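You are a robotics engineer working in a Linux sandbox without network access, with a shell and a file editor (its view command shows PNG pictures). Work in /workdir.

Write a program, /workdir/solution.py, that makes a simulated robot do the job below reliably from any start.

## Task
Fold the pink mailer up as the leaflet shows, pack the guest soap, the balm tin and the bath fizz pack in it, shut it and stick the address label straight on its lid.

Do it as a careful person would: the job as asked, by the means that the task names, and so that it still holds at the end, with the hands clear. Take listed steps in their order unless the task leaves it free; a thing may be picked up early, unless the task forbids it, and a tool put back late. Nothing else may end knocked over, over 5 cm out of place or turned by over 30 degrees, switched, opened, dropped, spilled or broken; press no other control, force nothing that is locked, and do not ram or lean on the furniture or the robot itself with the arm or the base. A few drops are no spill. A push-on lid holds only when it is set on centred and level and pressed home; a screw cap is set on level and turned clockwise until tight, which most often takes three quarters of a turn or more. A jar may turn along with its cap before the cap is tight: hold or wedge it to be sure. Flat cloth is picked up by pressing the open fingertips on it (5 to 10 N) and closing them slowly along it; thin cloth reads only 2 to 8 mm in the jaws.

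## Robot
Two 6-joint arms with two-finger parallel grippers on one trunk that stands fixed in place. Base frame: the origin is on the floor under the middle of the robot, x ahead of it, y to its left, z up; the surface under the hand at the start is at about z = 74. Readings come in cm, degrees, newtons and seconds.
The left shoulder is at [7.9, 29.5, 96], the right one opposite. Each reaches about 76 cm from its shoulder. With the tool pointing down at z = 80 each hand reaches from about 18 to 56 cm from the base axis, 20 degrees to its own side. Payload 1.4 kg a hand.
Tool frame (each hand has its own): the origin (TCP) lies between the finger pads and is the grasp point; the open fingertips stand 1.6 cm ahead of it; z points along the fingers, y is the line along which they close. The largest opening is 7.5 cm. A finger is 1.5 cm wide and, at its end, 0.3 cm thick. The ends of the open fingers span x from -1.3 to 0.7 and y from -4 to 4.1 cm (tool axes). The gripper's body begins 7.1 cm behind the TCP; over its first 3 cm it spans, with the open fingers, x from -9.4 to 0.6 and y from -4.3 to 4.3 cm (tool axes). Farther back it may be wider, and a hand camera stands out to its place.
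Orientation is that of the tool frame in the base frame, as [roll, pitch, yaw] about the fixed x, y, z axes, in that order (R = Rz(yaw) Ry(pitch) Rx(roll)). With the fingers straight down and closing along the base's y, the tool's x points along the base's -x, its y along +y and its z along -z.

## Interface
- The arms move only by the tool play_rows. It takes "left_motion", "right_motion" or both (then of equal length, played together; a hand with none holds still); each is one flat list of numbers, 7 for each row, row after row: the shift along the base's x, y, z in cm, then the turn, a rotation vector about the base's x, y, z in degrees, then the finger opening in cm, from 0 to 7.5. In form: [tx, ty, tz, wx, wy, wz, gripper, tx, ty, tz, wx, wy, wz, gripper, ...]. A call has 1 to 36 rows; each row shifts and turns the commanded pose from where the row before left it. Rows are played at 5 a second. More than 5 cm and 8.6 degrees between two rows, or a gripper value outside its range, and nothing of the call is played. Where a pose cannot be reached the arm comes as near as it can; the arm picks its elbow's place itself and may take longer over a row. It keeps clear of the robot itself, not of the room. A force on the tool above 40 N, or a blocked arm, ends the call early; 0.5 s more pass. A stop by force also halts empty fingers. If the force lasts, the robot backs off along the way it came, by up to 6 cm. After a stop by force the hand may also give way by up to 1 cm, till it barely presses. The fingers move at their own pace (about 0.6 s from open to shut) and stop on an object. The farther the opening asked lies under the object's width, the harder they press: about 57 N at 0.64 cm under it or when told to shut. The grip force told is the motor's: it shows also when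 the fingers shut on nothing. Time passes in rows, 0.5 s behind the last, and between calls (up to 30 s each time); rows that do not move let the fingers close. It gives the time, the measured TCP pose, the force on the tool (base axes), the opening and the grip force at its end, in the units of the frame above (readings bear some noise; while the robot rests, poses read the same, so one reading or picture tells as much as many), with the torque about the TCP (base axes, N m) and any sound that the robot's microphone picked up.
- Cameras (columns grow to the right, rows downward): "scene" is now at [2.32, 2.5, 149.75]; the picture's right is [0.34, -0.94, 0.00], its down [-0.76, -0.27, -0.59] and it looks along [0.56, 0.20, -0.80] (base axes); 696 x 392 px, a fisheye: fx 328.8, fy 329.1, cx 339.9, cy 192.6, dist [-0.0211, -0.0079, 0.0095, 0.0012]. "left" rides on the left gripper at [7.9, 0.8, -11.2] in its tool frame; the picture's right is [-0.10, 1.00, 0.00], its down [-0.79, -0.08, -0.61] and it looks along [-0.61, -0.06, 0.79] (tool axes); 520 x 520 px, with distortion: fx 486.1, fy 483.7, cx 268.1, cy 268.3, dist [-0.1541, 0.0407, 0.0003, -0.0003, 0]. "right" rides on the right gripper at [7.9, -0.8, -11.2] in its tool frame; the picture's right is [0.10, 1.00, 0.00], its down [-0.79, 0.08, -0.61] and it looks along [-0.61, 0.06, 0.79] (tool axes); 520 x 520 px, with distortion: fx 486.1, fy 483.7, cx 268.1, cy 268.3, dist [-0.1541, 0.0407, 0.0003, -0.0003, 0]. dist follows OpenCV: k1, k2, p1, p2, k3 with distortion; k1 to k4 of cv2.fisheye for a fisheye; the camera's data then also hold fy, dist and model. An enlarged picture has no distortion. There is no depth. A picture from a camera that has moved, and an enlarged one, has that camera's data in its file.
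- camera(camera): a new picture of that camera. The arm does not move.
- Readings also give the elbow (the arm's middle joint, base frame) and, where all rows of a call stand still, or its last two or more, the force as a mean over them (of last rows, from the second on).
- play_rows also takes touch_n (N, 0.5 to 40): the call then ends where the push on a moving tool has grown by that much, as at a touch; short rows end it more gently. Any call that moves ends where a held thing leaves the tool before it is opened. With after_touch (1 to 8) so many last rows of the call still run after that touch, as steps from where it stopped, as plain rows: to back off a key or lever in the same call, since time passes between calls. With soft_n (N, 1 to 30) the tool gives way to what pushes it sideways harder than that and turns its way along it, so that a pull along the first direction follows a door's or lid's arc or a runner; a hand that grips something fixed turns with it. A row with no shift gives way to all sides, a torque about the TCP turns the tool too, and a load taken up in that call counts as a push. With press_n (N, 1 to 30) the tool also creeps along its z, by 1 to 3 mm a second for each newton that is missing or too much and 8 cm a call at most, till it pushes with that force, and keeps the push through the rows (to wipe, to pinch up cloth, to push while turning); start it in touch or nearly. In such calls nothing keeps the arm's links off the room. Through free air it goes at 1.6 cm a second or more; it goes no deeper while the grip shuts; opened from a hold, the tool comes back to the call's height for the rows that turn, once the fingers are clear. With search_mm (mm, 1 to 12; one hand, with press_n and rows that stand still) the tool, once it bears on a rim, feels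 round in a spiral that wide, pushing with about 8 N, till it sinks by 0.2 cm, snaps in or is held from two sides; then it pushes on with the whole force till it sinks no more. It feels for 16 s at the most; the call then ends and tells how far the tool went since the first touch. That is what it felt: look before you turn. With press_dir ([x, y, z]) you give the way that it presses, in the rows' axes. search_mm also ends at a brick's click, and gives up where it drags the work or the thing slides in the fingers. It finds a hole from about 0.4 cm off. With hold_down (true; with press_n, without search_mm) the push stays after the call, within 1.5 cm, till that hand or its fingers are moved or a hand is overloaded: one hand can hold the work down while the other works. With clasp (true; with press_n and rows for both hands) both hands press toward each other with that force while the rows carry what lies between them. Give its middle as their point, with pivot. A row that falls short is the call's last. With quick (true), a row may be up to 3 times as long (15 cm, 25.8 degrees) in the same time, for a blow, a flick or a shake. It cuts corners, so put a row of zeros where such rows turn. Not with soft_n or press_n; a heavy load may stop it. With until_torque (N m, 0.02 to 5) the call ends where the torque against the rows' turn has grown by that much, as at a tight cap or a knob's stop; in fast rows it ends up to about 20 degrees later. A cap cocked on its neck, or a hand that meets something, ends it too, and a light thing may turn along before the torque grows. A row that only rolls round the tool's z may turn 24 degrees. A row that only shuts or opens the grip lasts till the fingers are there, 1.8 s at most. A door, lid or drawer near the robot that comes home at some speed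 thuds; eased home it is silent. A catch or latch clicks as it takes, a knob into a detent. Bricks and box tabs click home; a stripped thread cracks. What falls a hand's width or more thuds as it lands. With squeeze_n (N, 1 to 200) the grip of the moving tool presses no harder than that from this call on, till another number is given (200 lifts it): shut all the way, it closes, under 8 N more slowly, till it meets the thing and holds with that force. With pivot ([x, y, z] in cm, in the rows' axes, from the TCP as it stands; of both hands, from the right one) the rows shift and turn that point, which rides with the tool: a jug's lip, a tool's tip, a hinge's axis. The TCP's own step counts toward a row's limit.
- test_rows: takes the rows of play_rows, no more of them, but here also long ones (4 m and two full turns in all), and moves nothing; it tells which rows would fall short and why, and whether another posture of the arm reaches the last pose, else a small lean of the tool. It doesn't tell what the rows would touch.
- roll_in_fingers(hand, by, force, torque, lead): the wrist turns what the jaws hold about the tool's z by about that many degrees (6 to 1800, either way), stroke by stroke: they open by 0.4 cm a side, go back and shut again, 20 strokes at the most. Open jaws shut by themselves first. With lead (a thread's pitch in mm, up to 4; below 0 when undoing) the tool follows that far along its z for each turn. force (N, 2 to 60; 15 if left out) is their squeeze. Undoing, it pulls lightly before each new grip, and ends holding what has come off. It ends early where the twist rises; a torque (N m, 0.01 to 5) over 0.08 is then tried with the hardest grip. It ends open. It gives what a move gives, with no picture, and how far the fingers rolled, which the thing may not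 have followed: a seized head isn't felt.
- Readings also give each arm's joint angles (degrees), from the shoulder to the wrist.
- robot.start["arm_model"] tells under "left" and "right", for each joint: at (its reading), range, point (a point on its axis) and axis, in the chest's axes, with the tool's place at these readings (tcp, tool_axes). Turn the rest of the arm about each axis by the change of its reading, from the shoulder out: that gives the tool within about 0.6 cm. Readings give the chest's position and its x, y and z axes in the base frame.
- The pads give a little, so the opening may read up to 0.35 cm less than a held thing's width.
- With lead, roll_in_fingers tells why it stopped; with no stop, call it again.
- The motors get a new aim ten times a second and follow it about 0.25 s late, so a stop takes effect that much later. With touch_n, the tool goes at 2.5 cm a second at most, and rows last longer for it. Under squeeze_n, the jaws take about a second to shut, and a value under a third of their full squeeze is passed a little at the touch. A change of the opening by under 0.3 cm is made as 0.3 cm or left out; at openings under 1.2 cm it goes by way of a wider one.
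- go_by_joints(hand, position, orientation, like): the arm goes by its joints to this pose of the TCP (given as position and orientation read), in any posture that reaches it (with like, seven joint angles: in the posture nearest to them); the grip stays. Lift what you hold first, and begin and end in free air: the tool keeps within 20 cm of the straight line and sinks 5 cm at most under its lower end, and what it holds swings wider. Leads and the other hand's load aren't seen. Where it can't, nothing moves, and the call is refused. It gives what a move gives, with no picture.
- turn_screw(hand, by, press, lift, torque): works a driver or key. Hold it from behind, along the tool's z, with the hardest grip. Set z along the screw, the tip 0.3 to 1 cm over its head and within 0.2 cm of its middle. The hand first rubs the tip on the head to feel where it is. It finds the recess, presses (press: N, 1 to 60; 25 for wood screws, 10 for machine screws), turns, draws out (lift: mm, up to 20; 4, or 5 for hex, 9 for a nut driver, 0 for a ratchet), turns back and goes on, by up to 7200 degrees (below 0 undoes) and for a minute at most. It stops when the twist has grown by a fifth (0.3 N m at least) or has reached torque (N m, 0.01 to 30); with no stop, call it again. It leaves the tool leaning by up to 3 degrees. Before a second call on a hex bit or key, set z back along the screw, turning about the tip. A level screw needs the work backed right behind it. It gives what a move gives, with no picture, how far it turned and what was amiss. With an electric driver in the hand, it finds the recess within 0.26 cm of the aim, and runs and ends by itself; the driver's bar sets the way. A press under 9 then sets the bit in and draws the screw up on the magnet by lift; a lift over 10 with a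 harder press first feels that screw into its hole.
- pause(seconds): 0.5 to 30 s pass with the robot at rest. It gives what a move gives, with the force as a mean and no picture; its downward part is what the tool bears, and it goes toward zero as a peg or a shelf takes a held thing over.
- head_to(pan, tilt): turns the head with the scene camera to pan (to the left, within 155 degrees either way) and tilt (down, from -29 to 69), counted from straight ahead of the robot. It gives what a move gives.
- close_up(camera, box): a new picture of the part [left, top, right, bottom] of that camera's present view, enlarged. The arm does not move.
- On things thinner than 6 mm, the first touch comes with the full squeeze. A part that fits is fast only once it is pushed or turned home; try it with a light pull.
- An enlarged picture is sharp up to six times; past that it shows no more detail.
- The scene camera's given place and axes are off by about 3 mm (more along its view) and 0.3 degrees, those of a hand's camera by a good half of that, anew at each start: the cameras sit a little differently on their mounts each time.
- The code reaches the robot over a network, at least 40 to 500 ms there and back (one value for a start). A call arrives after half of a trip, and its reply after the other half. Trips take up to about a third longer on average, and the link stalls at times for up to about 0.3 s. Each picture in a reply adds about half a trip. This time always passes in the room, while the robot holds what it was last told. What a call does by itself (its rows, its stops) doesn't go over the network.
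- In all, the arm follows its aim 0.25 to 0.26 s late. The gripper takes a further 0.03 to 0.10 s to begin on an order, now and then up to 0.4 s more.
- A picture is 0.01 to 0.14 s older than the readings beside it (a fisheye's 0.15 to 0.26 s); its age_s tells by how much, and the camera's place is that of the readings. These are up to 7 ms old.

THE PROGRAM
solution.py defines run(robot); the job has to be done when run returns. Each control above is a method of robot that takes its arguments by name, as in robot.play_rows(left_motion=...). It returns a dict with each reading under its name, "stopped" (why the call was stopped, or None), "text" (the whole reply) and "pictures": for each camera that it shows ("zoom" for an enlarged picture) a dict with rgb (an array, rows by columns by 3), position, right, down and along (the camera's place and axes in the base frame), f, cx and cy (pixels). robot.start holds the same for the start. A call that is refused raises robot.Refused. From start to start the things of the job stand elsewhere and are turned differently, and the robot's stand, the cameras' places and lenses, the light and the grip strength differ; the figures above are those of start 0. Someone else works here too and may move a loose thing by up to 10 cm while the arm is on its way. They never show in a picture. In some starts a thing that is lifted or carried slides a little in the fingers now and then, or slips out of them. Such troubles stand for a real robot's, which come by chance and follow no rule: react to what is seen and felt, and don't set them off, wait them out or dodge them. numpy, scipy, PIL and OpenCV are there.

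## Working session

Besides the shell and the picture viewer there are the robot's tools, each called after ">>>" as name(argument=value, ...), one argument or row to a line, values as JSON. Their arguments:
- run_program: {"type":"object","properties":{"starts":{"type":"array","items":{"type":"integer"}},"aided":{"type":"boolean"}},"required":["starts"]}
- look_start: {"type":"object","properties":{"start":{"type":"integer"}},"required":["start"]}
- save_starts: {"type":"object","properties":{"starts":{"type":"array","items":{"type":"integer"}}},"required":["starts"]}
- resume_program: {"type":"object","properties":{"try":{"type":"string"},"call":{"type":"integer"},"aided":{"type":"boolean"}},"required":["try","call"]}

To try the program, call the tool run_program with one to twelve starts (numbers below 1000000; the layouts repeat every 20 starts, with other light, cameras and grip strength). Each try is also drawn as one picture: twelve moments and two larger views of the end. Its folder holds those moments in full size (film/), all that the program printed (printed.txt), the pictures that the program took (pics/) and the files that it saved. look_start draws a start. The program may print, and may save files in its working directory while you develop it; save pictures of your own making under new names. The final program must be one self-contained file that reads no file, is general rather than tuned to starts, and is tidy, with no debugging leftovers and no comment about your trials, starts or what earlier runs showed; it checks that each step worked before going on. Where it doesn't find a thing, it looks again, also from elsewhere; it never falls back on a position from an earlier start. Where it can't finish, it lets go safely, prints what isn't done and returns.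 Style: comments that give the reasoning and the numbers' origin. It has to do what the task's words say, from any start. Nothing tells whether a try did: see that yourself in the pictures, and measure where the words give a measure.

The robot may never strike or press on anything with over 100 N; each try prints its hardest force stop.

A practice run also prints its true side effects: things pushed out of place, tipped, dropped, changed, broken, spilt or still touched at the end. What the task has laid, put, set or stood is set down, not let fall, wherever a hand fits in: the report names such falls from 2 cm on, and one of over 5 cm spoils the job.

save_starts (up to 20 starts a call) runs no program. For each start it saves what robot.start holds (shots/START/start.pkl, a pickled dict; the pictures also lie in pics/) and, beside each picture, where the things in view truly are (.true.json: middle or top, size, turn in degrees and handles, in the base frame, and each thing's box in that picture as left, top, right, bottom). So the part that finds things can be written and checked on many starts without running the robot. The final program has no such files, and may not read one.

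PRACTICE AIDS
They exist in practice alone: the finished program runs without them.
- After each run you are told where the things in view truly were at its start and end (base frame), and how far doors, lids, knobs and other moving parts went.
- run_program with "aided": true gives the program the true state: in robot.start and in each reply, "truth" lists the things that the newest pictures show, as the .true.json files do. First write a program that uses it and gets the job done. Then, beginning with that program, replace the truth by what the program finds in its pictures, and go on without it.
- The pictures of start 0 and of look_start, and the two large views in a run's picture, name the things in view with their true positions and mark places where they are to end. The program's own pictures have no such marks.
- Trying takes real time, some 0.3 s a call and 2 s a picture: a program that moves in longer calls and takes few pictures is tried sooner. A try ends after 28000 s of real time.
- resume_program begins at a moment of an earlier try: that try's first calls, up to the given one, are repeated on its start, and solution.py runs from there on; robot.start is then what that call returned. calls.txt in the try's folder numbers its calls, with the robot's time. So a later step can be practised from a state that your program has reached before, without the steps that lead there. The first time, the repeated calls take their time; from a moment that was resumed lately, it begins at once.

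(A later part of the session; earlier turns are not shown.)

```bash
cd /workdir && cat dev/d_move.py dev/d_watch.py
```

```text
TIP = np.array([0, 0, 1.6])
OPEN = 7.5
STIFFNESS = np.radians([80, 80, 80, 10, 10, 10])


class Push:
    def __init__(self, force=(0, 0, 0), point=TIP):
        self.force, self.point = np.r_[force, np.subtract(point, TIP)], point


class Pace:
    def __init__(self, speed, swing=False):
        self.speed, self.swing = speed, swing


TRAVEL, CARRY, BRISK, STEADY, SLOW = Pace(22, swing=True), Pace(15, swing=True), Pace(12), Pace(6), Pace(3)


class Failed(Exception):
    pass


def tool(p, R, point=TIP):
    """The TCP pose that puts a point of the tool at p."""
    return pose(R, np.asarray(p, float) - R @ point)


def rows_needed(hand, a, b, speed):
    """At 5 rows a second, for fingertips that go at that speed (cm/s); no joint turns by more than 7 degrees a row."""
    way = np.linalg.norm(apply(fk(hand, b), TIP) - apply(fk(hand, a), TIP))
    return int(np.ceil(max(way / speed * 5, abs(b - a).max() / min(7, speed * 1.2)) - 1e-6))


def straight(hand, start, end, count):
    """Joint angles that take the fingertips along a straight line."""
    a, b = (fk(hand, q) @ pose(p=TIP) for q in (start, end))
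    line = np.linspace(start, end, count + 1)[1:]
    for k in range(count - 1):
        q, margin = ik(hand, blend(a, b, (k + 1) / count) @ pose(p=-TIP))
        if margin > 0 and abs(q - line[k]).max() < 45:
            line[k] = q
    return line


def slack(q, way):
    """How far the joints stand off their readings: shoulder and wrist sag with their level reach, and the unloaded joints have play."""
    upper, fore, hand = np.cos(np.radians([90 - q[1], q[1] + q[2] - 90 - FORE_BEND, q[1] + q[2] + q[3] - 90]))
    return np.array([0, 0.33 * upper + 0.2 * fore, 0, 1.4 * hand, 0, 0]) - way * (0.13, 0.1, 0, 0, 0.15, 0.13)


class Arm:
    spring, carried = np.zeros(6), ()

    def __init__(self, hand, reply):
        self.hand = hand
        self.sent = read_pose(hand, reply)
        self.q = ik(hand, self.sent)[0]
        self.grip = OPEN
        self.offset, self.stand, self.mount = np.zeros(6), np.eye(4), np.eye(4)
        self.way = np.zeros(6)
        self.friction = np.array([0.35, 1.5, 1.0, 1.0, 0.9, 0.65])
        self.bias = np.array([0, -0.3, 0.1, -0.2, 0, 0])
        self.push = Push().force
        self.note(reply)

    def note(self, reply):
        self.read = read_pose(self.hand, reply)
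        self.q_read = ik(self.hand, self.read)[0]
        self.width, self.joints = reply[self.hand + "_width"], list(reply[self.hand + "_joint angles"])

    def motors(self, q):
        """The readings at which the real arm puts its tool where the ideal one does at q."""
        q = ik(self.hand, inv(self.stand) @ fk(self.hand, q))[0]
        return q - self.offset - slack(q, self.way)

    @property
    def goal(self):
        return fk(self.hand, self.q)

    @property
    def now(self):
        return self.stand @ fk(self.hand, self.q_read + self.offset + slack(self.q_read, self.way))

    @property
    def parts(self):
        return arm_parts(self.hand, ik(self.hand, self.now)[0], self.width)

    @property
    def aimed_parts(self):
        """The arm as it is commanded: the robot checks that against itself, though a push keeps the real arm short of it."""
        return arm_parts(self.hand, self.motors(self.q) + self.yielding(self.q, self.push), self.grip)

    def load(self):
        """The force that the fingertip exerts, from how far the joints lag behind their aim."""
        lag = ik(self.hand, self.sent)[0] - self.q_read - self.bias - self.friction * self.way
        J = jacobian(self.hand, self.q_read, TIP + self.push[3:])[:3].T
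        return np.linalg.lstsq(J / (STIFFNESS * self.friction)[:, None], lag / self.friction, rcond=None)[0]

    def yielding(self, q, push):
        """By how many degrees the joints give way under a push."""
        return jacobian(self.hand, q, TIP + push[3:])[:3].T @ push[:3] / STIFFNESS

    def command(self, q, push):
        spring = self.yielding(q, push)
        turn = spring - self.spring if np.allclose(q, self.q) else q - self.q
        self.way = 0.5 * self.way if push[2] < -6 and np.allclose(turn, 0) else np.clip(self.way + turn / 0.15, -1, 1)
        self.q, self.push, self.spring = q, push, spring
        aimed = np.clip(self.motors(q) + self.bias + self.friction * self.way + spring, LOW + 0.3, HIGH - 0.3)
        return fk(self.hand, aimed)


class Rig:
    def __init__(self, robot):
        self.robot = robot
        self.arm = {hand: Arm(hand, robot.start) for hand in HANDS}
        self.table = 74.0
        self.scene_mount = np.eye(4)
        self.clicks, self.rolled = 0, ()
        self.box = self.board = self.head = self.holder = self.label_held = None
        self.angles, self.things, self.places, self.wood = dict.fromkeys(PANELS, 0.0), {}, {}, {}

    def call(self, name, **arguments):
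        try:
            reply = getattr(self.robot, name)(**arguments)
        except self.robot.Refused as why:
            raise Failed(f"{name} was refused: {why}") from why
        self.clicks += sum(line.count("click") for line in reply["text"].splitlines() if line.startswith("heard"))
        if "left_position" in reply:
            for arm in self.arm.values():
                arm.note(reply)
        return reply

    def sampled(self, hand, path, speed, swing):
        """Joint angles, opening and push, one for each row, along a path. Its items are poses, openings, pushes
        and paces; those in one tuple are reached together."""
        arm = self.arm[hand]
        q, grip, push, out = arm.q, arm.grip, arm.push, []
        for item in path:
            end, width, force, n = q, grip, push, 0
            for goal in item if isinstance(item, tuple) else [item]:
                if isinstance(goal, Pace):
                    speed, swing = goal.speed, goal.swing
                elif isinstance(goal, Push):
                    force = goal.force
                    n = max(n, 1, np.linalg.norm((force - push)[:3]) / 6)
                elif np.isscalar(goal):
                    width, n = goal, max(n, 1)
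                else:
                    end, margin = ik(hand, goal)
                    if margin < -2.5:
                        raise Failed(f"the {hand} hand cannot reach {goal[:3, 3].round(1)}")
            if swing and end is not q:
                corners = self.route(hand, q, end, max(grip, width))
                line = np.concatenate([np.linspace(a, b, rows_needed(hand, a, b, speed) + 1)[1:] for a, b in zip(corners, corners[1:])])
            else:
                line = straight(hand, q, end, max(int(np.ceil(n)), rows_needed(hand, q, end, speed)))
            for k, step in enumerate(line):
                t = (k + 1) / len(line)
                out.append((step, grip + t * (width - grip), push + t * (force - push)))
            q, grip, push = end, width, force
        return out

    def obstacles(self, hand):
        other = self.arm[OTHER[hand]]
        card = list(panel_bodies(self.box, self.angles).values()) if self.box is not None else []
        return [*TRUNK, block((0, 99), (-99, 99), (60, self.table)), *card, *self.things.values(), *arm_parts(other.hand, other.q, other.grip)]

    def route(self, hand, start, end, width):
        """Corners of a way through free air, in joint angles: the direct one, or ever wider detours till one is clear."""
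        fences, rng = Fences(self.obstacles(hand)), np.random.default_rng(0)

        def room(q):
            return fences.gaps(arm_parts(hand, q, width) + [apply(fk(hand, q), body) for body in self.arm[hand].carried])

        needed, best = np.minimum(2, np.minimum(room(start), room(end))) - 0.3, (-np.inf, None)
        for spread in np.r_[0, np.linspace(2, 14, 150)]:
            corners = [start, end]
            for t in sorted(rng.random(2)) if spread else ():
                via, margin = ik(hand, pose(p=spread * (rng.normal(size=3) * 0.6 + 0.5 * Z)) @ fk(hand, start + t * (end - start)))
                corners[-1:] = [via, end] if margin > 2 else [end]
            worst = np.inf
            for q in rng.permutation(np.concatenate([np.linspace(a, b, rows_needed(hand, a, b, 9) + 2) for a, b in zip(corners, corners[1:])])):
                worst = min(worst, (room(q) - needed).min())
                if worst < best[0]:
                    break
            else:
                best = worst, corners
                if worst >= 0:
                    break
        if best[0] < 0: print('   route', hand, round(spread, 1), round(best[0], 1))  #dev
        return best[1]

    def move(self, paths, speed=6.0, swing=False, rest=1, **options):
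        """Play paths ({hand: poses and openings}) together; speed is that of the fingertips in cm/s."""
        steps = {hand: self.sampled(hand, path, speed, swing) for hand, path in paths.items()}
        rows = []
        for k in range(max(map(len, steps.values())) + rest):
            rows.append({})
            for hand, step in steps.items():
                arm = self.arm[hand]
                q, arm.grip, push = step[min(k, len(step) - 1)]
                rows[-1][hand] = arm.command(q, push), arm.grip * (arm.grip >= 1.2)
            self.dev_check({hand: (0, T) for hand, (T, _) in rows[-1].items()})  #dev
        self.play(rows, **options)

    def short_steps(self, rows):
        """The rows, with others put between them where a step is over the limit of 5 cm or 8.6 degrees."""
        before, out = {hand: arm.sent for hand, arm in self.arm.items()}, []
        for row in rows:
            parts = 1 + int(max((np.linalg.norm(between(before[hand], T).reshape(2, 3), axis=1) / (4.9, 8.5)).max() for hand, (T, _) in row.items()))
            out += [{hand: (blend(before[hand], T, (n + 1) / parts), width) for hand, (T, width) in row.items()} for n in range(parts)]
            before = {hand: T for hand, (T, _) in row.items()}
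        return out

    def play(self, rows, **options):
        """Send rows ({hand: (commanded pose, opening)}). A call that ends early leaves the commanded poses unknown, so they are set anew."""
        while rows:
            rows = self.short_steps(rows)
            count = -(-len(rows) // -(-len(rows) // 36))
            motions = {hand + "_motion": [] for hand in rows[0]}
            for row in rows[:count]:
                for hand, (T, width) in row.items():
                    motions[hand + "_motion"] += [*between(self.arm[hand].sent, T).tolist(), float(width)]
                    self.arm[hand].sent = T
            reply = self.call("play_rows", **motions, **options)
            short = re.search(r"\(row (\d+): ([^;]*); short by ([\d.]+) cm", reply["text"])
            gave = re.search(r"stopped in row (\d+).*the held thing left", reply["text"])
            if short and not reply["stopped"] and "meet" not in short[2] and float(short[3]) < 0.3:
                count = int(short[1])
                for hand, (T, _) in rows[count - 1].items():
                    self.command_anew(hand, T)
            elif reply["stopped"] or "out of reach" in reply["text"]:
                wanted = {hand: (arm.sent, arm.grip) for hand, arm in self.arm.items()}
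                for hand, arm in self.arm.items():
                    self.command_anew(hand, arm.read)
                if not gave or any(len(arm.carried) for arm in self.arm.values()):
                    for arm in self.arm.values():
                        arm.q, arm.way, arm.push = ik(arm.hand, arm.now)[0], np.zeros(6), Push().force
                    raise Failed("a move ended early: " + str(reply["stopped"] or short and short[2]))
                # A flap that gives way between the jaws is taken for a dropped thing: carry on from that row.
                count = min(count, int(gave[1]))
                self.play([wanted | rows[count - 1]])
            rows = rows[count:]

    def command_anew(self, hand, T):
        arm = self.arm[hand]
        arm.sent = T
        try:
            self.call("go_by_joints", hand=hand, position=T[:3, 3].tolist(), like=arm.joints,
                      orientation=Rot.from_matrix(T[:3, :3]).as_euler("xyz", degrees=True).tolist())
        except Failed:
            arm.sent = arm.read

    def go(self, hand, *path, **how):
        self.move({hand: path}, **how)

    def zoom(self, middle, radius):
        """An enlarged scene picture of a ball of that radius."""
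        spokes = np.array([self.scene.T[:3, k] * s for k in (0, 1) for s in (1, -1)])
        px = self.scene.project(np.asarray(middle) + radius * spokes)
        size = np.array(self.scene.rgb.shape[1::-1])
        box = np.r_[np.clip(px.min(0), 0, size - 20), np.clip(px.max(0), 20, size)]
        view = View(self.call("close_up", camera="scene", box=[int(b) for b in box])["pictures"]["zoom"])
        view.T = view.T @ self.scene_mount
        return view

    def overview(self, pan=0, tilt=58):
        if self.head != (pan, tilt):
            self.head = pan, tilt
            self.call("head_to", pan=pan, tilt=tilt)
            self.call("pause", seconds=0.5)
        self.scene = View(self.call("camera", camera="scene")["pictures"]["scene"])
        self.scene.T = self.scene.T @ self.scene_mount
        return self.scene

    def hand_view(self, hand):
        arm = self.arm[hand]
        view = View(self.call("camera", camera=hand)["pictures"][hand])
        view.on_tool = inv(arm.read) @ view.T
        view.T = arm.now @ view.on_tool @ arm.mount
        return view

    def park(self, *hands):
        places = {hand: pose(aim(SIDE[hand] * 40, 0), (25, SIDE[hand] * 46, 98)) for hand in hands}
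        paths = {hand: [T] for hand, T in places.items() if not np.allclose(T, self.arm[hand].goal)}
        if paths:
            self.move(paths, speed=20, swing=True)

    def calibrate(self):
        self.park(*HANDS)
        self.scene_mount = np.eye(4)
        for pan, tilt in ((0, 58), (15, 50), (-15, 50), (0, 66)):
            blank = search_blank(self.overview(pan, tilt), self.table)
            if blank is not None:
                break
        else:
            raise Failed("the mailer was not found")
        view = self.zoom(apply(blank, (6, 0, 0)), 24)
        above = Sighting(view, inv(view.T) @ blank, (25, 12, 6, 4, 3))
        self.wood, sights = {"scene": above.wood}, []
        for hand, arm in self.arm.items():
            s, lags = SIDE[hand], []
            middle = apply(blank, (3, 0, 0))
            bearing = np.degrees(np.arctan2(middle[1] - 30 * s, middle[0] - 6))
            for turn, tilt, roll, distance in ((0, 20, 85, 32), (-50, 35, 100, 26), (-30, 12, 20, 31), (0, 5, -10, 26), (40, 30, -110, 31), (-40, 30, -50, 27)):
                R = aim(bearing + s * turn, tilt, s * roll)
                T = tool(middle, R, np.array([7.9, 0, -11.2]) + distance * np.array([-0.61, 0, 0.79]))
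                T[2, 3] = max(T[2, 3], self.table + 11)
                T[0, 3] = max(T[0, 3], 33)
                while ik(hand, T)[1] < 6 and ik(hand, T)[0][2] < 70:
                    T[:3, 3] -= rot(Z, bearing) @ X
                if ik(hand, T)[1] < 3:
                    continue
                self.go(hand, T, speed=20, swing=True, rest=3)
                view = self.hand_view(hand)
                sight = Sighting(view, inv(view.T) @ blank, (60, 40, 25, 15, 8, 5, 4))
                lags.append((arm.way, ik(hand, arm.sent)[0] - arm.q_read))
                print(hand, sight.good, len(sight.points), arm.q.round())  #dev
                if sight.good:
                    sights.append((arm, arm.q_read, arm.way, view.on_tool, sight))
                    blank = self.adjust(blank, above, sights)
                    self.wood[hand] = sight.wood
            way, lag = np.array(lags).transpose(1, 2, 0)
            for j in range(6):
                A = np.r_[np.c_[np.ones(way.shape[1]), way[j]], np.eye(2)]
                arm.bias[j], arm.friction[j] = np.linalg.lstsq(A, np.r_[lag[j], arm.bias[j], arm.friction[j]], rcond=None)[0]
            self.park(hand)
        self.box = blank
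        self.overview()
        return self.look() < 1.5 and all(sum(sight[0] is arm for sight in sights) >= 3 for arm in self.arm.values())

    def adjust(self, blank, above, sights):
        def weights(sight):
            return np.linalg.cholesky(np.linalg.inv(np.linalg.inv(sight.information) + np.diag(np.repeat((0.04, 0.08), 3) ** 2))).T

        def offset(A, B):
            D = inv(A) @ B
            return np.r_[D[:3, 3], rotvec(D[:3, :3])]

        def adopt(x):
            for arm, y in zip(self.arm.values(), x[10:].reshape(2, -1)):
                shoulder = pose(p=(6, 30 * SIDE[arm.hand], 96))
                arm.offset, arm.mount, arm.stand = y[:6], nudge(y[6:12]), shoulder @ nudge(np.r_[y[12:], 0]) @ inv(shoulder)
            self.table, self.scene_mount = 74 + x[2], nudge(x[4:10])
            return level(blank[0, 3] + x[0], blank[1, 3] + x[1], self.table, yaw_of(blank) + x[3])

        def misfit(x):
            place = adopt(x)
            cameras = [above.view.T @ self.scene_mount]
            cameras += [arm.stand @ fk(arm.hand, q + arm.offset + slack(q, way)) @ on_tool @ arm.mount for arm, q, way, on_tool, _ in sights]
            errors = np.concatenate([W @ offset(sight.blank, inv(camera) @ place) for camera, (sight, W) in zip(cameras, weighted)])
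            return np.r_[x / spread, errors / (1 + (errors / 3) ** 2) ** 0.25]

        per_arm = [0.6, 0.35, 0.2, 1.7, 1.6, 2.2] + [0.17, 0.17, 0.25] + [0.13] * 3 + [0.43] * 3 + [0.7] * 2
        spread = np.array([3, 3, 0.1, 5] + [0.25, 0.25, 0.4] + [0.25] * 3 + 2 * per_arm)
        weighted = [(sight, weights(sight)) for sight in [above] + [sight[-1] for sight in sights]]
        fit = least_squares(misfit, 0 * spread, x_scale=spread, ftol=1e-4)
        self.dev_fit = fit.x, fit.fun[44:].std()  #dev
        return adopt(fit.x)


LID_STATES = [{"lid": lid, "tuck": tuck} for lid, tuck in ((0, 0), (0, 68), (50, 75), (90, 89))]


class Watch(Rig):
    """Keeps track of the mailer (box, angles), of the things to handle (places) and of all that is in the way (things)."""

    def hiding(self):
        return [part for arm in self.arm.values() for part in arm.parts] + TRUNK[:1]

    def look(self, *loose):
        """Find the mailer anew, with the angles of the loose panels. Gives how far it is from where it was expected."""
        expected, guesses = self.box, LID_STATES if "tuck" in loose else [{}]
        for radius in (21, 21, 40, 21):
            likeness = Likeness(self.zoom(apply(self.box, (4, 0, 3)), radius), self.wood["scene"], self.hiding())
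            fits = [likeness.fit(self.box, self.angles | guess, loose) for guess in guesses]
            before, (self.box, angles) = self.box, max(fits, key=lambda fit: likeness.score(*fit))
            if radius < 30 and apart(before, self.box) < 6 and likeness.share(self.box, angles) > 0.6:
                self.angles = angles
                return apart(expected, self.box)
        raise Failed("the mailer is not to be seen")

    def approach(self, hand, *path):
        """Bring a hand near the mailer. Unless the other one holds it, someone may have moved it meanwhile."""
        self.go(hand, TRAVEL, *path, rest=0)
        if self.arm[OTHER[hand]].goal[2, 3] > self.table + 20 and self.look() > 1.5:
            raise Failed("the mailer has been moved")

    def support(self, name, place):
        """The height of what a thing lies on at that place."""
        if name == LABEL:
            return self.table + 7.5
        if self.board is None or within(self.board, place, 11.5, 6):
            return self.table + 0.8
        return self.table + CARD * within(self.box, place, 5.6, 8.8)

    def note(self, name, place):
        self.places[name] = place
        self.things["feeder" if name == LABEL else name] = apply(place, FEEDER if name == LABEL else BODIES[name])
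        return place

    def find(self, name):
        """Look for a thing where it was last, then all over the table, then with the head turned."""
        def guesses():
            if name in self.places:
                yield self.places[name]
            high = 0.7 * BODIES[name][:, 2].max()
            for pan, tilt in ((0, 58), (25, 52), (-25, 52), (0, 67), (0, 58)):
                for guess in candidates(self.overview(pan, tilt), self.wood["scene"], name, self.table + (7.5 if name == LABEL else 0.8) + high):
                    yield guess

        for guess in guesses():
            view = self.zoom(guess[:3, 3], 9)
            guess = level(*guess[:2, 3], self.support(name, guess), yaw_of(guess))
            place, share = match_thing(view, self.wood["scene"], name, guess, (0, 60, 120), hiding=self.hiding())
            if share > (0.65 if name == LABEL else 0.35):
                return self.note(name, place)
        raise Failed(f"the {name} is not to be seen")

    def seen_at(self, camera, name, expected):
        """Where a camera sees a thing near its expected place, if it does. What the hand's own camera sees is free of the arm's errors."""
        if camera == "scene":
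            place, share = match_thing(self.zoom(expected[:3, 3], 9), self.wood[camera], name, expected, hiding=self.hiding())
        else:
            view = self.hand_view(camera)
            nearer = [apply(self.places[gift], BODIES[gift]) for gift in GIFTS
                      if gift != name and 3 < (inv(view.T) @ self.places[gift])[2, 3] < (inv(view.T) @ expected)[2, 3] - 1]
            place, share = match_thing(view, self.wood[camera], name, expected, near=True, hiding=self.arm[camera].parts[:4] + nearer)
        if share > 0.35 and np.linalg.norm((place - expected)[:3, 3] / (3, 3, 1.2)) < 1:
            return pose(expected[:3, :3], place[:3, 3]) if name == TIN else place

    def confirm(self, camera, name, expected):
        place = self.seen_at(camera, name, expected)
        if place is None:
            raise Failed(f"the {name} is not where it should be")
        return place

    def survey(self):
        """Find the gifts, their board, the label and the clutter."""
        soap, fizz, tin, _ = (self.find(name)[:3, 3] for name in BODIES)
        self.board = level(*np.median([soap, fizz, tin], axis=0)[:2], self.table, np.degrees(np.arctan2(*(soap - fizz)[1::-1])))
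        self.things["board"] = apply(self.board, BOARD)
        self.find_clutter()

    def find_clutter(self):
        """Find, strip by strip, the near edge of whatever stands at the back of the table."""
        x, y = np.meshgrid(np.arange(40, 85, 0.5), np.arange(-42, 58, 0.5), indexing="ij")
        self.things = {name: body for name, body in self.things.items() if not name.startswith("clutter")}
        view = self.zoom((55, 0, self.table), 58)
        known = cv2.dilate(shadow(view, self.things.values()), np.ones((17, 17)))
        clutter = (colours(view.rgb, self.wood["scene"])["clutter"] > known).astype(np.uint8)
        clutter = cv2.morphologyEx(view.from_above(x, y, self.table, clutter), cv2.MORPH_OPEN, np.ones((3, 3)))
        for k in range(0, x.shape[1], 8):
            if (rows := np.flatnonzero(clutter[:, k:k + 8].any(1))).size:
                self.things[f"clutter {k}"] = np.array([(x[rows[0], 0] + back, y[0, k] + left, self.table + up)
                                                        for back, up in ((0, 0), (0, 2), (3, 7), (16, 27), (20, 0)) for left in (0, 4)])
```

```bash
cd /workdir && cat P Q S D build.sh; cat dev/z_dev.py; ls runs/114_start30 runs/114_start30/* | head -40
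```

```text
#!/bin/bash
# P run from to [cols width step] : log lines of calls from..to; montage of the pictures among them
cd /workdir; d=runs/$1; python3 - "$@" <<'F'
import sys,re,json,subprocess
d='runs/'+sys.argv[1]; a,b=int(sys.argv[2]),int(sys.argv[3]); old={}
for l in open(d+'/log.txt'):
    m=re.match(r'\s*(?:!! |SEE |confirm )?(\d+) ',l)
    new={k:int(v) for k,v in re.findall(r' (\w+)[=~](-?\d+)',l)}
    if m and a<=int(m[1])<=b:
        l=re.sub(r' (\w+)[=~](-?\d+)',lambda x:x[0] if abs(int(x[2])-old.get(x[1],0))>1 else '',l.rstrip()); print(re.sub(r' r\[[-0-9 ]+\]','',l)[:220])
    if new: old=new
fs=[d+'/pics/'+j[1] for j in map(json.loads,open(d+'/truths.jsonl')) if a<=j[0]<=b]
if len(sys.argv)>4: subprocess.run(['python3','mont.py','pics/m.png',sys.argv[4],sys.argv[5],*[f.replace('.json','.png') for f in fs[::int((sys.argv[6:] or [1])[0])]]])
F
#!/bin/bash
# Q run pattern before after : log slice around the first match
cd /workdir; n=$(grep -n "$2" runs/$1/log.txt | sed -n "${5:-1}p" | cut -d: -f1); c=$(head -$n runs/$1/log.txt | grep -oE '^[0-9]+ ' | tail -1); echo "--- $1 $c $(head -$n runs/$1/log.txt | grep -oE ' (B|F)[=~][0-9]+' | tail -2 | tr -d '\n')"; ./P $1 $((c-$3)) $((c+$4)) | sed -E 's/ box\[[^]]*\] -?[0-9]+\/0//' | cut -c1-170
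#!/usr/bin/env python3
# S run-prefix : events of a batch; angles at the ends of stages
import sys,re,glob
for d in sorted(glob.glob(f'/workdir/runs/{sys.argv[1]}*')):
    old={}; new={}; out=['#### '+d.split('/')[-1]]
    for l in open(d+'/log.txt'):
        l=l.strip()
        if re.match(r'\d+ @',l): new={k:int(v) for k,v in re.findall(r'(\w+)[=~](-?\d+)',l)}; n=l.split()[0]
        elif re.match(r'\d+ [lr]\[|(left|right) True|nominal|best|confirm|== x_|.*heard: click, click',l): pass
        elif l.startswith('=='):
            out.append(f"<{l.split()[1]} {l.split()[4]} "+' '.join(f'{k}{v}' for k,v in new.items() if abs(v-old.get(k,0))>4 and k[-1] not in 'oit')+'>'); old=new
        else: out.append('\n  '+re.sub(r'[~^]{4,} ?|np.int64| \(the readings.*','',l)[:170]+'\n')
    print(' '.join(out).replace('\n \n','\n').replace(' >','>'))
#!/bin/bash
# D "stages" starts... : planner choices
cd /workdir; export OMP_NUM_THREADS=1; st="$1"; shift
echo "$@" | tr ' ' '\n' | xargs -P2 -I{} sh -c "python3 dry.py '$st' {} 2>&1 | grep -E 'best|route|FAILED|Error|could not' | tr -d \"\\n'\" | sed -E 's/np.int64//g; s/([0-9]\\.[0-9])[0-9]+/\\1/g; s/ +/ /g; s/^/{}:/; s/$/\n/'"
#!/bin/bash
# build.sh "stage stage ..." [run/ck_x.pkl]
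cd /workdir
cat dev/[a-z]_*.py dev/exp.py > solution.py
echo "STAGES='$1'.replace('ALL','back_ears front walls pack_all wings lid label').split(); RESUME='$2'" >> solution.py
python3 -c "import solution" && [ -n "$2" ] && python3 -c "import pickle;print('resume at call',pickle.load(open('runs/$2','rb'))['ncall'])"
true


import pickle, os, time, json, copy
np.set_printoptions(precision=2, suppress=True, linewidth=220)
_print = print; DEBUG = os.environ.get('DBG')
def print(*a):
    with open('log.txt', 'a') as f: _print(*a, file=f)
SHORT = {'front wall': 'F', 'back wall': 'B', 'lid': 'Lid', 'left outer wall': 'Lo', 'left wall top': 'Lt', 'left inner wall': 'Li', 'right outer wall': 'Ro', 'right wall top': 'Rt', 'right inner wall': 'Ri',
         'left front ear': 'LFe', 'left back ear': 'LBe', 'right front ear': 'RFe', 'right back ear': 'RBe', 'left lid wing': 'Lw', 'right lid wing': 'Rw'}
KNOWN = ('stops so far', 'time', 'left_', 'right_', 'chest', 'head', 'right joints', 'left joints', 'taken')
STUFF=[np.array([(x,y,z) for x,y in((27,-30),(38,-25),(62,-25),(62,-55),(27,-55)) for z in(74,81.5)]), block((28,66),(23,52),(74,77.2))]
gaps=lambda a,b: Fences(b).gaps(a)
def pname(n): return n[12:].replace(' wall', '').replace('lid wing', 'wing').replace(' flap', '')
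JOB = [None]
def record(kind, view, **d):
    j = JOB[0]
    if j is None: return
    jpg = cv2.imencode('.jpg', view.rgb.astype(np.uint8)[..., ::-1], [cv2.IMWRITE_JPEG_QUALITY, 96, cv2.IMWRITE_JPEG_SAMPLING_FACTOR, cv2.IMWRITE_JPEG_SAMPLING_FACTOR_444])[1]
    with open('seen.pkl', 'ab') as f: pickle.dump(d | dict(kind=kind, n=j.ncall, stage=j.stage, jpg=jpg, view={k: v for k, v in view.__dict__.items() if k != 'rgb'}, truth=j.truth, box=j.box, angles=dict(j.angles), loose=getattr(j, 'loose', ()), table=j.table, e0=getattr(j, 'e0', None)), f)
_init, _match = Likeness.__init__, match_thing
def _rec_init(self, view, wood, hiding): record('look', view, wood=wood, hiding=hiding); _init(self, view, wood, hiding)
Likeness.__init__ = _rec_init
def match_thing(view, wood, name, guess, *a, **k):
    r = _match(view, wood, name, guess, *a, **k); record('thing', view, wood=wood, name=name, guess=guess, a=a, k=k, result=r); return r
class Dev(Job):
    ncall = 0; truth = {}; verbose = False; t = 0
    def call(self, name, **kw):
        r = Job.call(self, name, **kw)
        self.last = {k: v for k, v in r.items() if 'gripper' in k} or getattr(self, 'last', {}); self.ncall += 1; self.t = r.get('time', self.t)
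        if r.get('truth'): self.truth = self.truth | {t['name']: t | {'at': self.ncall} for t in r['truth']}
        extra = [l for l in r['text'].split('\n') if not l.startswith(KNOWN) and 'of its own' not in l]
        if extra: print('   !!', self.ncall, extra)
        if name in ('close_up', 'camera'):
            with open('truths.jsonl', 'a') as f: f.write(json.dumps([self.ncall, sorted(os.listdir('pics'))[-1], r.get('truth')]) + '\n')
        if name == 'play_rows':
            with open('arms.pkl', 'ab') as f: pickle.dump((self.ncall, {h: dict(a.__dict__) for h, a in self.arm.items()}, getattr(self, 'box', None), {k: v for k, v in self.__dict__.items() if k in ('angles', 'holder', 'rolled', 'places', 'things', 'clicks', 'taken', 'in_hand')}), f)
            moved = [h for h in HANDS if h + '_motion' in kw]
            if self.verbose == 'own': self.call('camera', camera=moved[0])
            if self.verbose == 'other': self.call('camera', camera=OTHER[moved[0]])
            if self.verbose == 'zoom': self.zoom(apply(self.arm[moved[0]].now, TIP), 12)
            if self.verbose: self.show(moved)
        return r
    worst = {}
    def dev_check(self, hands):
        P = {h: arm_parts(h, a.q, a.grip) for h, a in self.arm.items()}
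        def note(k, g):
            if g.min() < self.worst.get(k, (99,))[0]: self.worst[k] = (round(float(g.min()), 1), [int(i) for i in np.unravel_index(g.argmin(), g.shape)], self.ncall + 1)
        note('hands', gaps(P['left'], P['right']))
        C = {h: arm_parts(h, ik(h, hands[h][1] if h in hands else a.sent)[0], a.grip) for h, a in self.arm.items()}
        note('cmd hands', gaps(C['left'], C['right']))
        for h in hands:
            q = self.arm[h].q
            note('cmd trunk', gaps(C[h], TRUNK)[:, 0])
            note('trunk', gaps(P[h], TRUNK)[:, 0]); note('table', np.array([p[:, 2].min() - 74 + 9 * (k < 4) for k, p in enumerate(P[h])]))
            if self.box is not None: note('card', gaps(P[h], list(panel_bodies(self.box, self.angles).values())) + 9 * (np.arange(len(P[h])) < 2)[:, None])
            note('stuff', gaps(P[h], list(self.things.values()) or TRUNK))
            note('joint', np.minimum(q - LOW, HIGH - q))
    def show(self, hands=(), tag=''):
        s = f'{self.ncall} {tag}'
        for h in hands:
            a = self.arm[h]; Bi = inv(self.box)
            P = TIP + a.push[3:]; p = apply(Bi @ a.now, P)
            s += f' {h[0]}{p.round(1)} e{(p - apply(Bi @ a.goal, P)).round(1)} r{(self.box[:3, :3].T @ between(a.goal, a.now)[3:]).round().astype(int)} f{(self.box[:3, :3].T @ a.load()).round(1)} w{a.width:.1f}/{self.last[h + "_gripper_force"]:.0f}'
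        m = self.truth.get('pink mailer'); b = ''
        if m: b += f" box{apply(inv(self.box), m['centre']).round(1)} {m['yaw'] + 90 - yaw_of(self.box):.0f}/{m['tilt']}"
        b += ' ' + ' '.join(f"{SHORT.get(n[12:], n[12:])}{'=' if t.get('at') == self.ncall else '~'}{t['now']:.0f}" for n, t in sorted(self.truth.items()) if abs(t.get('now', 0)) > 2.5)
        t = self.truth.get('address label')
        if t and t['at'] == self.ncall and t['centre'][2] != 81.5: b += f" label{t['centre']} {t['yaw'] + 90}/{t['tilt']} {t['foot_top_z']}"
        for n in GIFTS:
            t = self.truth.get(n); p = t and apply(inv(self.true_box()), t['centre'])
            if t and t['at'] == self.ncall and (abs(p[1]) < 9 or p[2] > 3) and not self.angles['left wing'] > 9: b += f" {n.split()[1]}{p.round(1)}/{t['tilt']}"
        if tag or b != getattr(self, 'shown', ''): s += b
        self.shown = b
        print(' '.join(s.split()))
    def true_box(self):
        m = self.truth['pink mailer']; return level(*m['centre'][:2], self.table, m['yaw'] + 90)
    def look(self, *loose):
        self.loose = loose; far = Job.look(self, *loose)
        if 'pink mailer' in self.truth:
            e = between(self.true_box(), self.box)[[0, 1, 5]]; self.e0 = getattr(self, 'e0', e)
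            bad = [f"{k}:{t['now']:.0f}>{self.angles[k]:.0f}" for n, t in self.truth.items() if (k := pname(n)) in PANELS and t['at'] == self.ncall and abs(t['now'] - self.angles[k]) > (5 if k in loose else 14)]
            if bad or np.linalg.norm((e - self.e0) / (1, 1, 4)) > .55: print('   SEE', self.ncall, (e - self.e0).round(1), *bad)
            self.show(tag='@ ' + sorted(os.listdir('pics'))[-1][:3])
        else: print(self.ncall, '@', sorted(os.listdir('pics'))[-1][:3], f'box{self.box[:2, 3].round(1)} {yaw_of(self.box):.0f}', *(f"{''.join(w[0] for w in k.title().split())}={self.angles[k]:.0f}" for k in PANELS if self.angles[k]))
        return far
    def seen_at(self, hand, name, expected):
        T = Job.seen_at(self, hand, name, expected); print('   confirm', self.ncall, name.split()[1], T if T is None else between(expected, T)[[0, 1, 2, 5]].round(1)); return T
    def snap(self, tag='', radius=19):
        self.zoom(apply(self.box, (2, 0, 4)), radius); self.show(tag='@' + tag + ' ' + sorted(os.listdir('pics'))[-1][:3])
    def save(self, tag):
        pickle.dump({k: v for k, v in self.__dict__.items() if k not in ('robot', 'arm', 'scene')} | {'_arm': {h: a.__dict__ for h, a in self.arm.items()}, '_scene': self.scene.__dict__}, open(f'ck_{tag}.pkl', 'wb'))
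        print(f'== {tag} done: call {self.ncall} t {self.t}'); self.worst.clear()
    def load(self, f):
        d = pickle.load(open(f, 'rb'))
        for h, a in d.pop('_arm').items(): self.arm[h].__dict__.update(a); self.arm[h].push = np.r_[self.arm[h].push, 0, 0, 0][:6]
        self.scene = View.__new__(View); self.scene.__dict__.update(d.pop('_scene'))
        self.__dict__.update(d)
        if hasattr(self.arm['left'], 'give'):
            from types import SimpleNamespace as NS
            c = pickle.load(open('/workdir/cal.pkl', 'rb'))[int(re.search(r'start(\d+)', f)[1])]
            for a in self.arm.values(): del a.give
            D = self.adjust(c['blank'], NS(**c['above'], view=NS(T=c['above']['T'])), [(self.arm[h], q, w, o, NS(**s)) for h, q, w, o, s in c['sights']]) @ inv(c['blank'])
            self.box = D @ self.box; self.places = {k: D @ T for k, T in self.places.items()}; self.__dict__.pop('e0', 0)
            for h, a in self.arm.items(): a.q = ik(h, a.now)[0]

def run(robot):
    j = JOB[0] = Dev(robot)
    if RESUME: j.load('/workdir/runs/' + RESUME)
    try:
        for st in STAGES:
            name, *args = st.split(':'); j.stage = st
            globals()[name](j, *args) if name.startswith('x_') else getattr(j, name)(*args)
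            j.save(st.replace(':', '_'))
    except Exception:
        import traceback; L = traceback.format_exc().splitlines(); print(L[-1], *[l.split()[-1] for l in L if l.startswith('  File')][1:])
        j.snap('fail')
    robot.head_to(pan=150, tilt=0)

VS = {}
def V(value, lo, hi):
    import sys; f = sys._getframe(1)
    return VS.setdefault((f.f_code.co_name, f.f_lineno, f.f_lasti), [value, lo, hi])[0]
runs/114_start30/arms.pkl
runs/114_start30/calls.txt
runs/114_start30/ck_back_ears.pkl
runs/114_start30/ck_front.pkl
runs/114_start30/ck_pack_all.pkl
runs/114_start30/ck_prepare.pkl
runs/114_start30/ck_walls.pkl
runs/114_start30/ck_wings.pkl
runs/114_start30/ck_x_v.pkl
runs/114_start30/film.png
runs/114_start30/log.txt
runs/114_start30/printed.txt
runs/114_start30/seen.pkl
runs/114_start30/solution.py
runs/114_start30/truths.jsonl

runs/114_start30:
arms.pkl
calls.txt
ck_back_ears.pkl
ck_front.pkl
ck_pack_all.pkl
ck_prepare.pkl
ck_walls.pkl
ck_wings.pkl
ck_x_v.pkl
film
film.png
log.txt
pics
printed.txt
seen.pkl
solution.py
truths.jsonl

runs/114_start30/film:
00_0s.png
01_47s.png
02_63s.png
03_110s.png
```

```bash
cd /workdir && ./P 114_start30 330 372 2>&1 | cut -c1-230
```

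```text
330 l[ 5.6 4.3 12.9] e[ 0.8 -1.2 1.2] f[-1.1 0.8 0.6] w2.9/0 box[-0.5 -0. 0.1] 0/0
331 l[ 5.1 4.2 11.7] e[1.2 0.7 0. ] f[-0.8 -2.5 -1.7] w2.9/0 box[-0.5 -0. 0.1] 0/0 Lid=10
332 l[ 0.9 12. 11.8] e[0.3 0.1 0.2] f[ 0.1 -0.6 -0.2] w7.5/0 box[-0.9 0.1 0.1] 3/0 B=91 Lw=48
   SEE 334 [-2.1 -0.9 27.3] left wing:48>86
334 @ 380 box[2.1 0. 0.1] -28/0
335 r[-2.8 -7. 8.6] e[0.1 0. 0.2] f[-0.2 -0.1 -0.4] w4.0/0 box[2. 0.1 0.1] -28/0 Lid=6
336 l[11.9 48.1 22.6] e[ 0.2 -0.1 0.2] f[0.5 1.1 1.3] w7.5/0 r[-32.7 -28.8 22.3] e[-0. -0.1 -0. ] f[ 0.3 0.2 -0.2] w4.0/0 box[2. 0.1 0.1] -28/0
   SEE 338 [-2.4  0.1  1.3]
338 @ 385 box[ 2.1 -0.1 0.1] -2/0
339 l[-1.8 5.4 8.3] e[-0.4 0.7 -0.4] f[-1.6 -0.4 4.8] w3.4/0 box[ 2.1 -0.1 0.1] -2/0
   SEE 340 [-2.5  0.  -0.2] left wing:48>86
340 @ 387 box[2.2 0.1 0.1] -0/0
341 l[-0.9 4.9 3.2] e[0.5 0.1 0.5] f[-1.6 -0.5 2.2] w3.4/0 box[2.2 0.1 0.1] -0/0
342 l[-0.8 4.9 3.2] e[0.6 0.1 0.5] f[-1.6 -0.5 2.1] w0.9/50 box[2.2 0.3 0.1] -0/0
343 l[-1.4 8.7 4.7] e[0.3 0.2 0.3] f[ -0.7 -0.9 -11.2] w0.9/51
   SEE 344 [-2.5 -0.   0.8] left wing:48>86
344 @ 391 box[2.2 0.1 0.1] -1/0
345 l[ 5.6 15.3 4.6] e[0. 0. 0.2] f[ 0.4 -0.5 -12.1] w0.9/51 box[8.7 6.5 0.1] -3/0
   SEE 346 [-2.6 -0.   2. ] left wing:48>86
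346 @ 393 box[2.3 0.1 0.1] -2/0
347 r[ 7.9 -15.3 11.3] e[-0.2 -0.3 -0.3] f[ 1.2 1. -0.2] w4.0/0 box[2.4 0.1 0.1] -2/0
348 r[ 3.8 -8.3 11.7] e[ 0.2 -0.1 0. ] f[-2.8 1.7 2.5] w3.0/2 box[ 2.2 -0. 0.2] -4/1 Rw=76
349 r[ 3.7 -8. 11.7] e[ 0.2 -0.3 0. ] f[-2.3 2.8 1.9] w3.0/1 box[ 2.2 -0. 0.3] -4/1 Rw=80
350 r[ 4. -6.9 11.8] e[ 0.2 -0.2 0.1] f[-3.2 2.6 2.5] w3.0/2 box[2.3 0.1 0.3] -2/1 Rw=107
351 r[ 4. -6.8 11.8] e[ 0.2 -0.2 0.1] f[-3.6 2.4 3. ] w3.0/2
352 r[ 2.1 -13.1 11.6] e[ 0.1 -0.1 -0. ] f[-0.4 -0. -0.1] w6.0/0 box[2.4 0.1 0.1] -2/0 Rw=59
   SEE 353 [-2.7 -0.   2. ] left wing:48>86
353 @ 401 box[2.4 0.1 0.1] -2/0
354 r[ 4.1 -10.2 11.7] e[ 0.1 -0.2 0.1] f[-0.3 0.4 -0.3] w6.0/0 box[2.4 0.1 0.1] -2/0
355 r[ 3. -9.1 11.7] e[-0.3 0. 0.1] f[-0.2 1.5 -0.2] w5.4/0 box[2.4 0.1 0.1] -2/0 Rw=80
356 r[ 2.7 -7. 12.2] e[-0.2 0.6 0.5] f[-0.1 0.9 -0.3] w5.0/0 box[2.4 0.1 0.1] -2/0 Lid=4 Rw=59
357 r[ 4.3 -6.6 12.3] e[ 0.1 -0.3 0.7] f[ 0.6 4.1 -2. ] w3.8/20 box[2.5 0.2 0.2] -2/0 Rw=56
   !! 358 ['stopped in row 1 (right hand): the held thing left the tool; the commanded pose is now the measured one']
358 r[ 4.9 -4.9 12.3] e[0.1 0.6 0.7] f[-0.3 0.7 0.5] w2.8/0 box[2.6 0.2 0.2] -2/0 Lid=6 Rw=46
361 l[-0.9 8.7 4.7] e[ 0. -0.1 0.3] f[ 0.9 -0.3 -12.9] w0.9/51 r[ 4.9 -4.8 12.3] e[0.1 0.7 0.6] f[-0.2 0.6 0.6] w2.8/0
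362 r[ 4.5 -3.9 11.4] e[ 0.6 -0.3 -0.3] f[-1. 0.9 -1.2] w2.8/0 box[2.6 0.2 0.1] -2/0 Lid=9
363 r[ 0.5 -11.9 11.1] e[-0. 0. -0.6] f[ 0.1 -0.2 0.5] w7.5/0 box[2.6 0.2 0.1] -2/0
   SEE 364 [0.1 0.1 0.5] right wing:46>66 left wing:48>86
364 @ 412 box[-0.4 0.1 0.1] -1/0
365 r[ 1.6 -13. 11.1] e[-0.5 0. -0.5] f[0.9 0. 0.9] w6.0/0 box[-0.4 0.1 0.1] -1/0
366 r[ 4.2 -10.1 12. ] e[ 0.2 -0.1 0.3] f[-0.2 0.3 -0.2] w6.0/0
367 r[ 3.4 -8.9 12.2] e[0. 0.2 0.5] f[-0.6 0.9 -0.3] w5.4/0 box[-0.4 0.1 0.1] -1/0 Rw=58
368 r[ 3.9 -8. 12.3] e[ 0.9 -0.4 0.7] f[-1.2 3.3 -1.5] w5.0/0 box[-0.4 0.1 0.3] -1/1 Lid=11 Rw=60
369 r[ 4.7 -7.5 12.1] e[ 0.9 -1. 0.5] f[-0.4 5.8 -2. ] w4.0/0 box[-0.3 0.2 0.4] -0/1 Lid=8
370 r[ 5.2 -4. 12.7] e[0.4 1.5 1.1] f[-0.9 -0.5 2.3] w2.8/0 box[-0.2 0.3 0.2] -0/0 Lid=10
371 r[ 4.7 -4.1 11.5] e[ 0.8 -0.5 -0.1] f[-0.7 1.5 -1.2] w2.7/0 box[-0.3 0.2 0.1] -0/0 Lid=13
372 r[ 0.7 -11.9 11.5] e[ 0.2 0. -0.1] f[-0.1 -0.1 0.2] w7.5/0 box[-0.8 -0.1 0.1] -3/0 Lw=46 Rw=55
```

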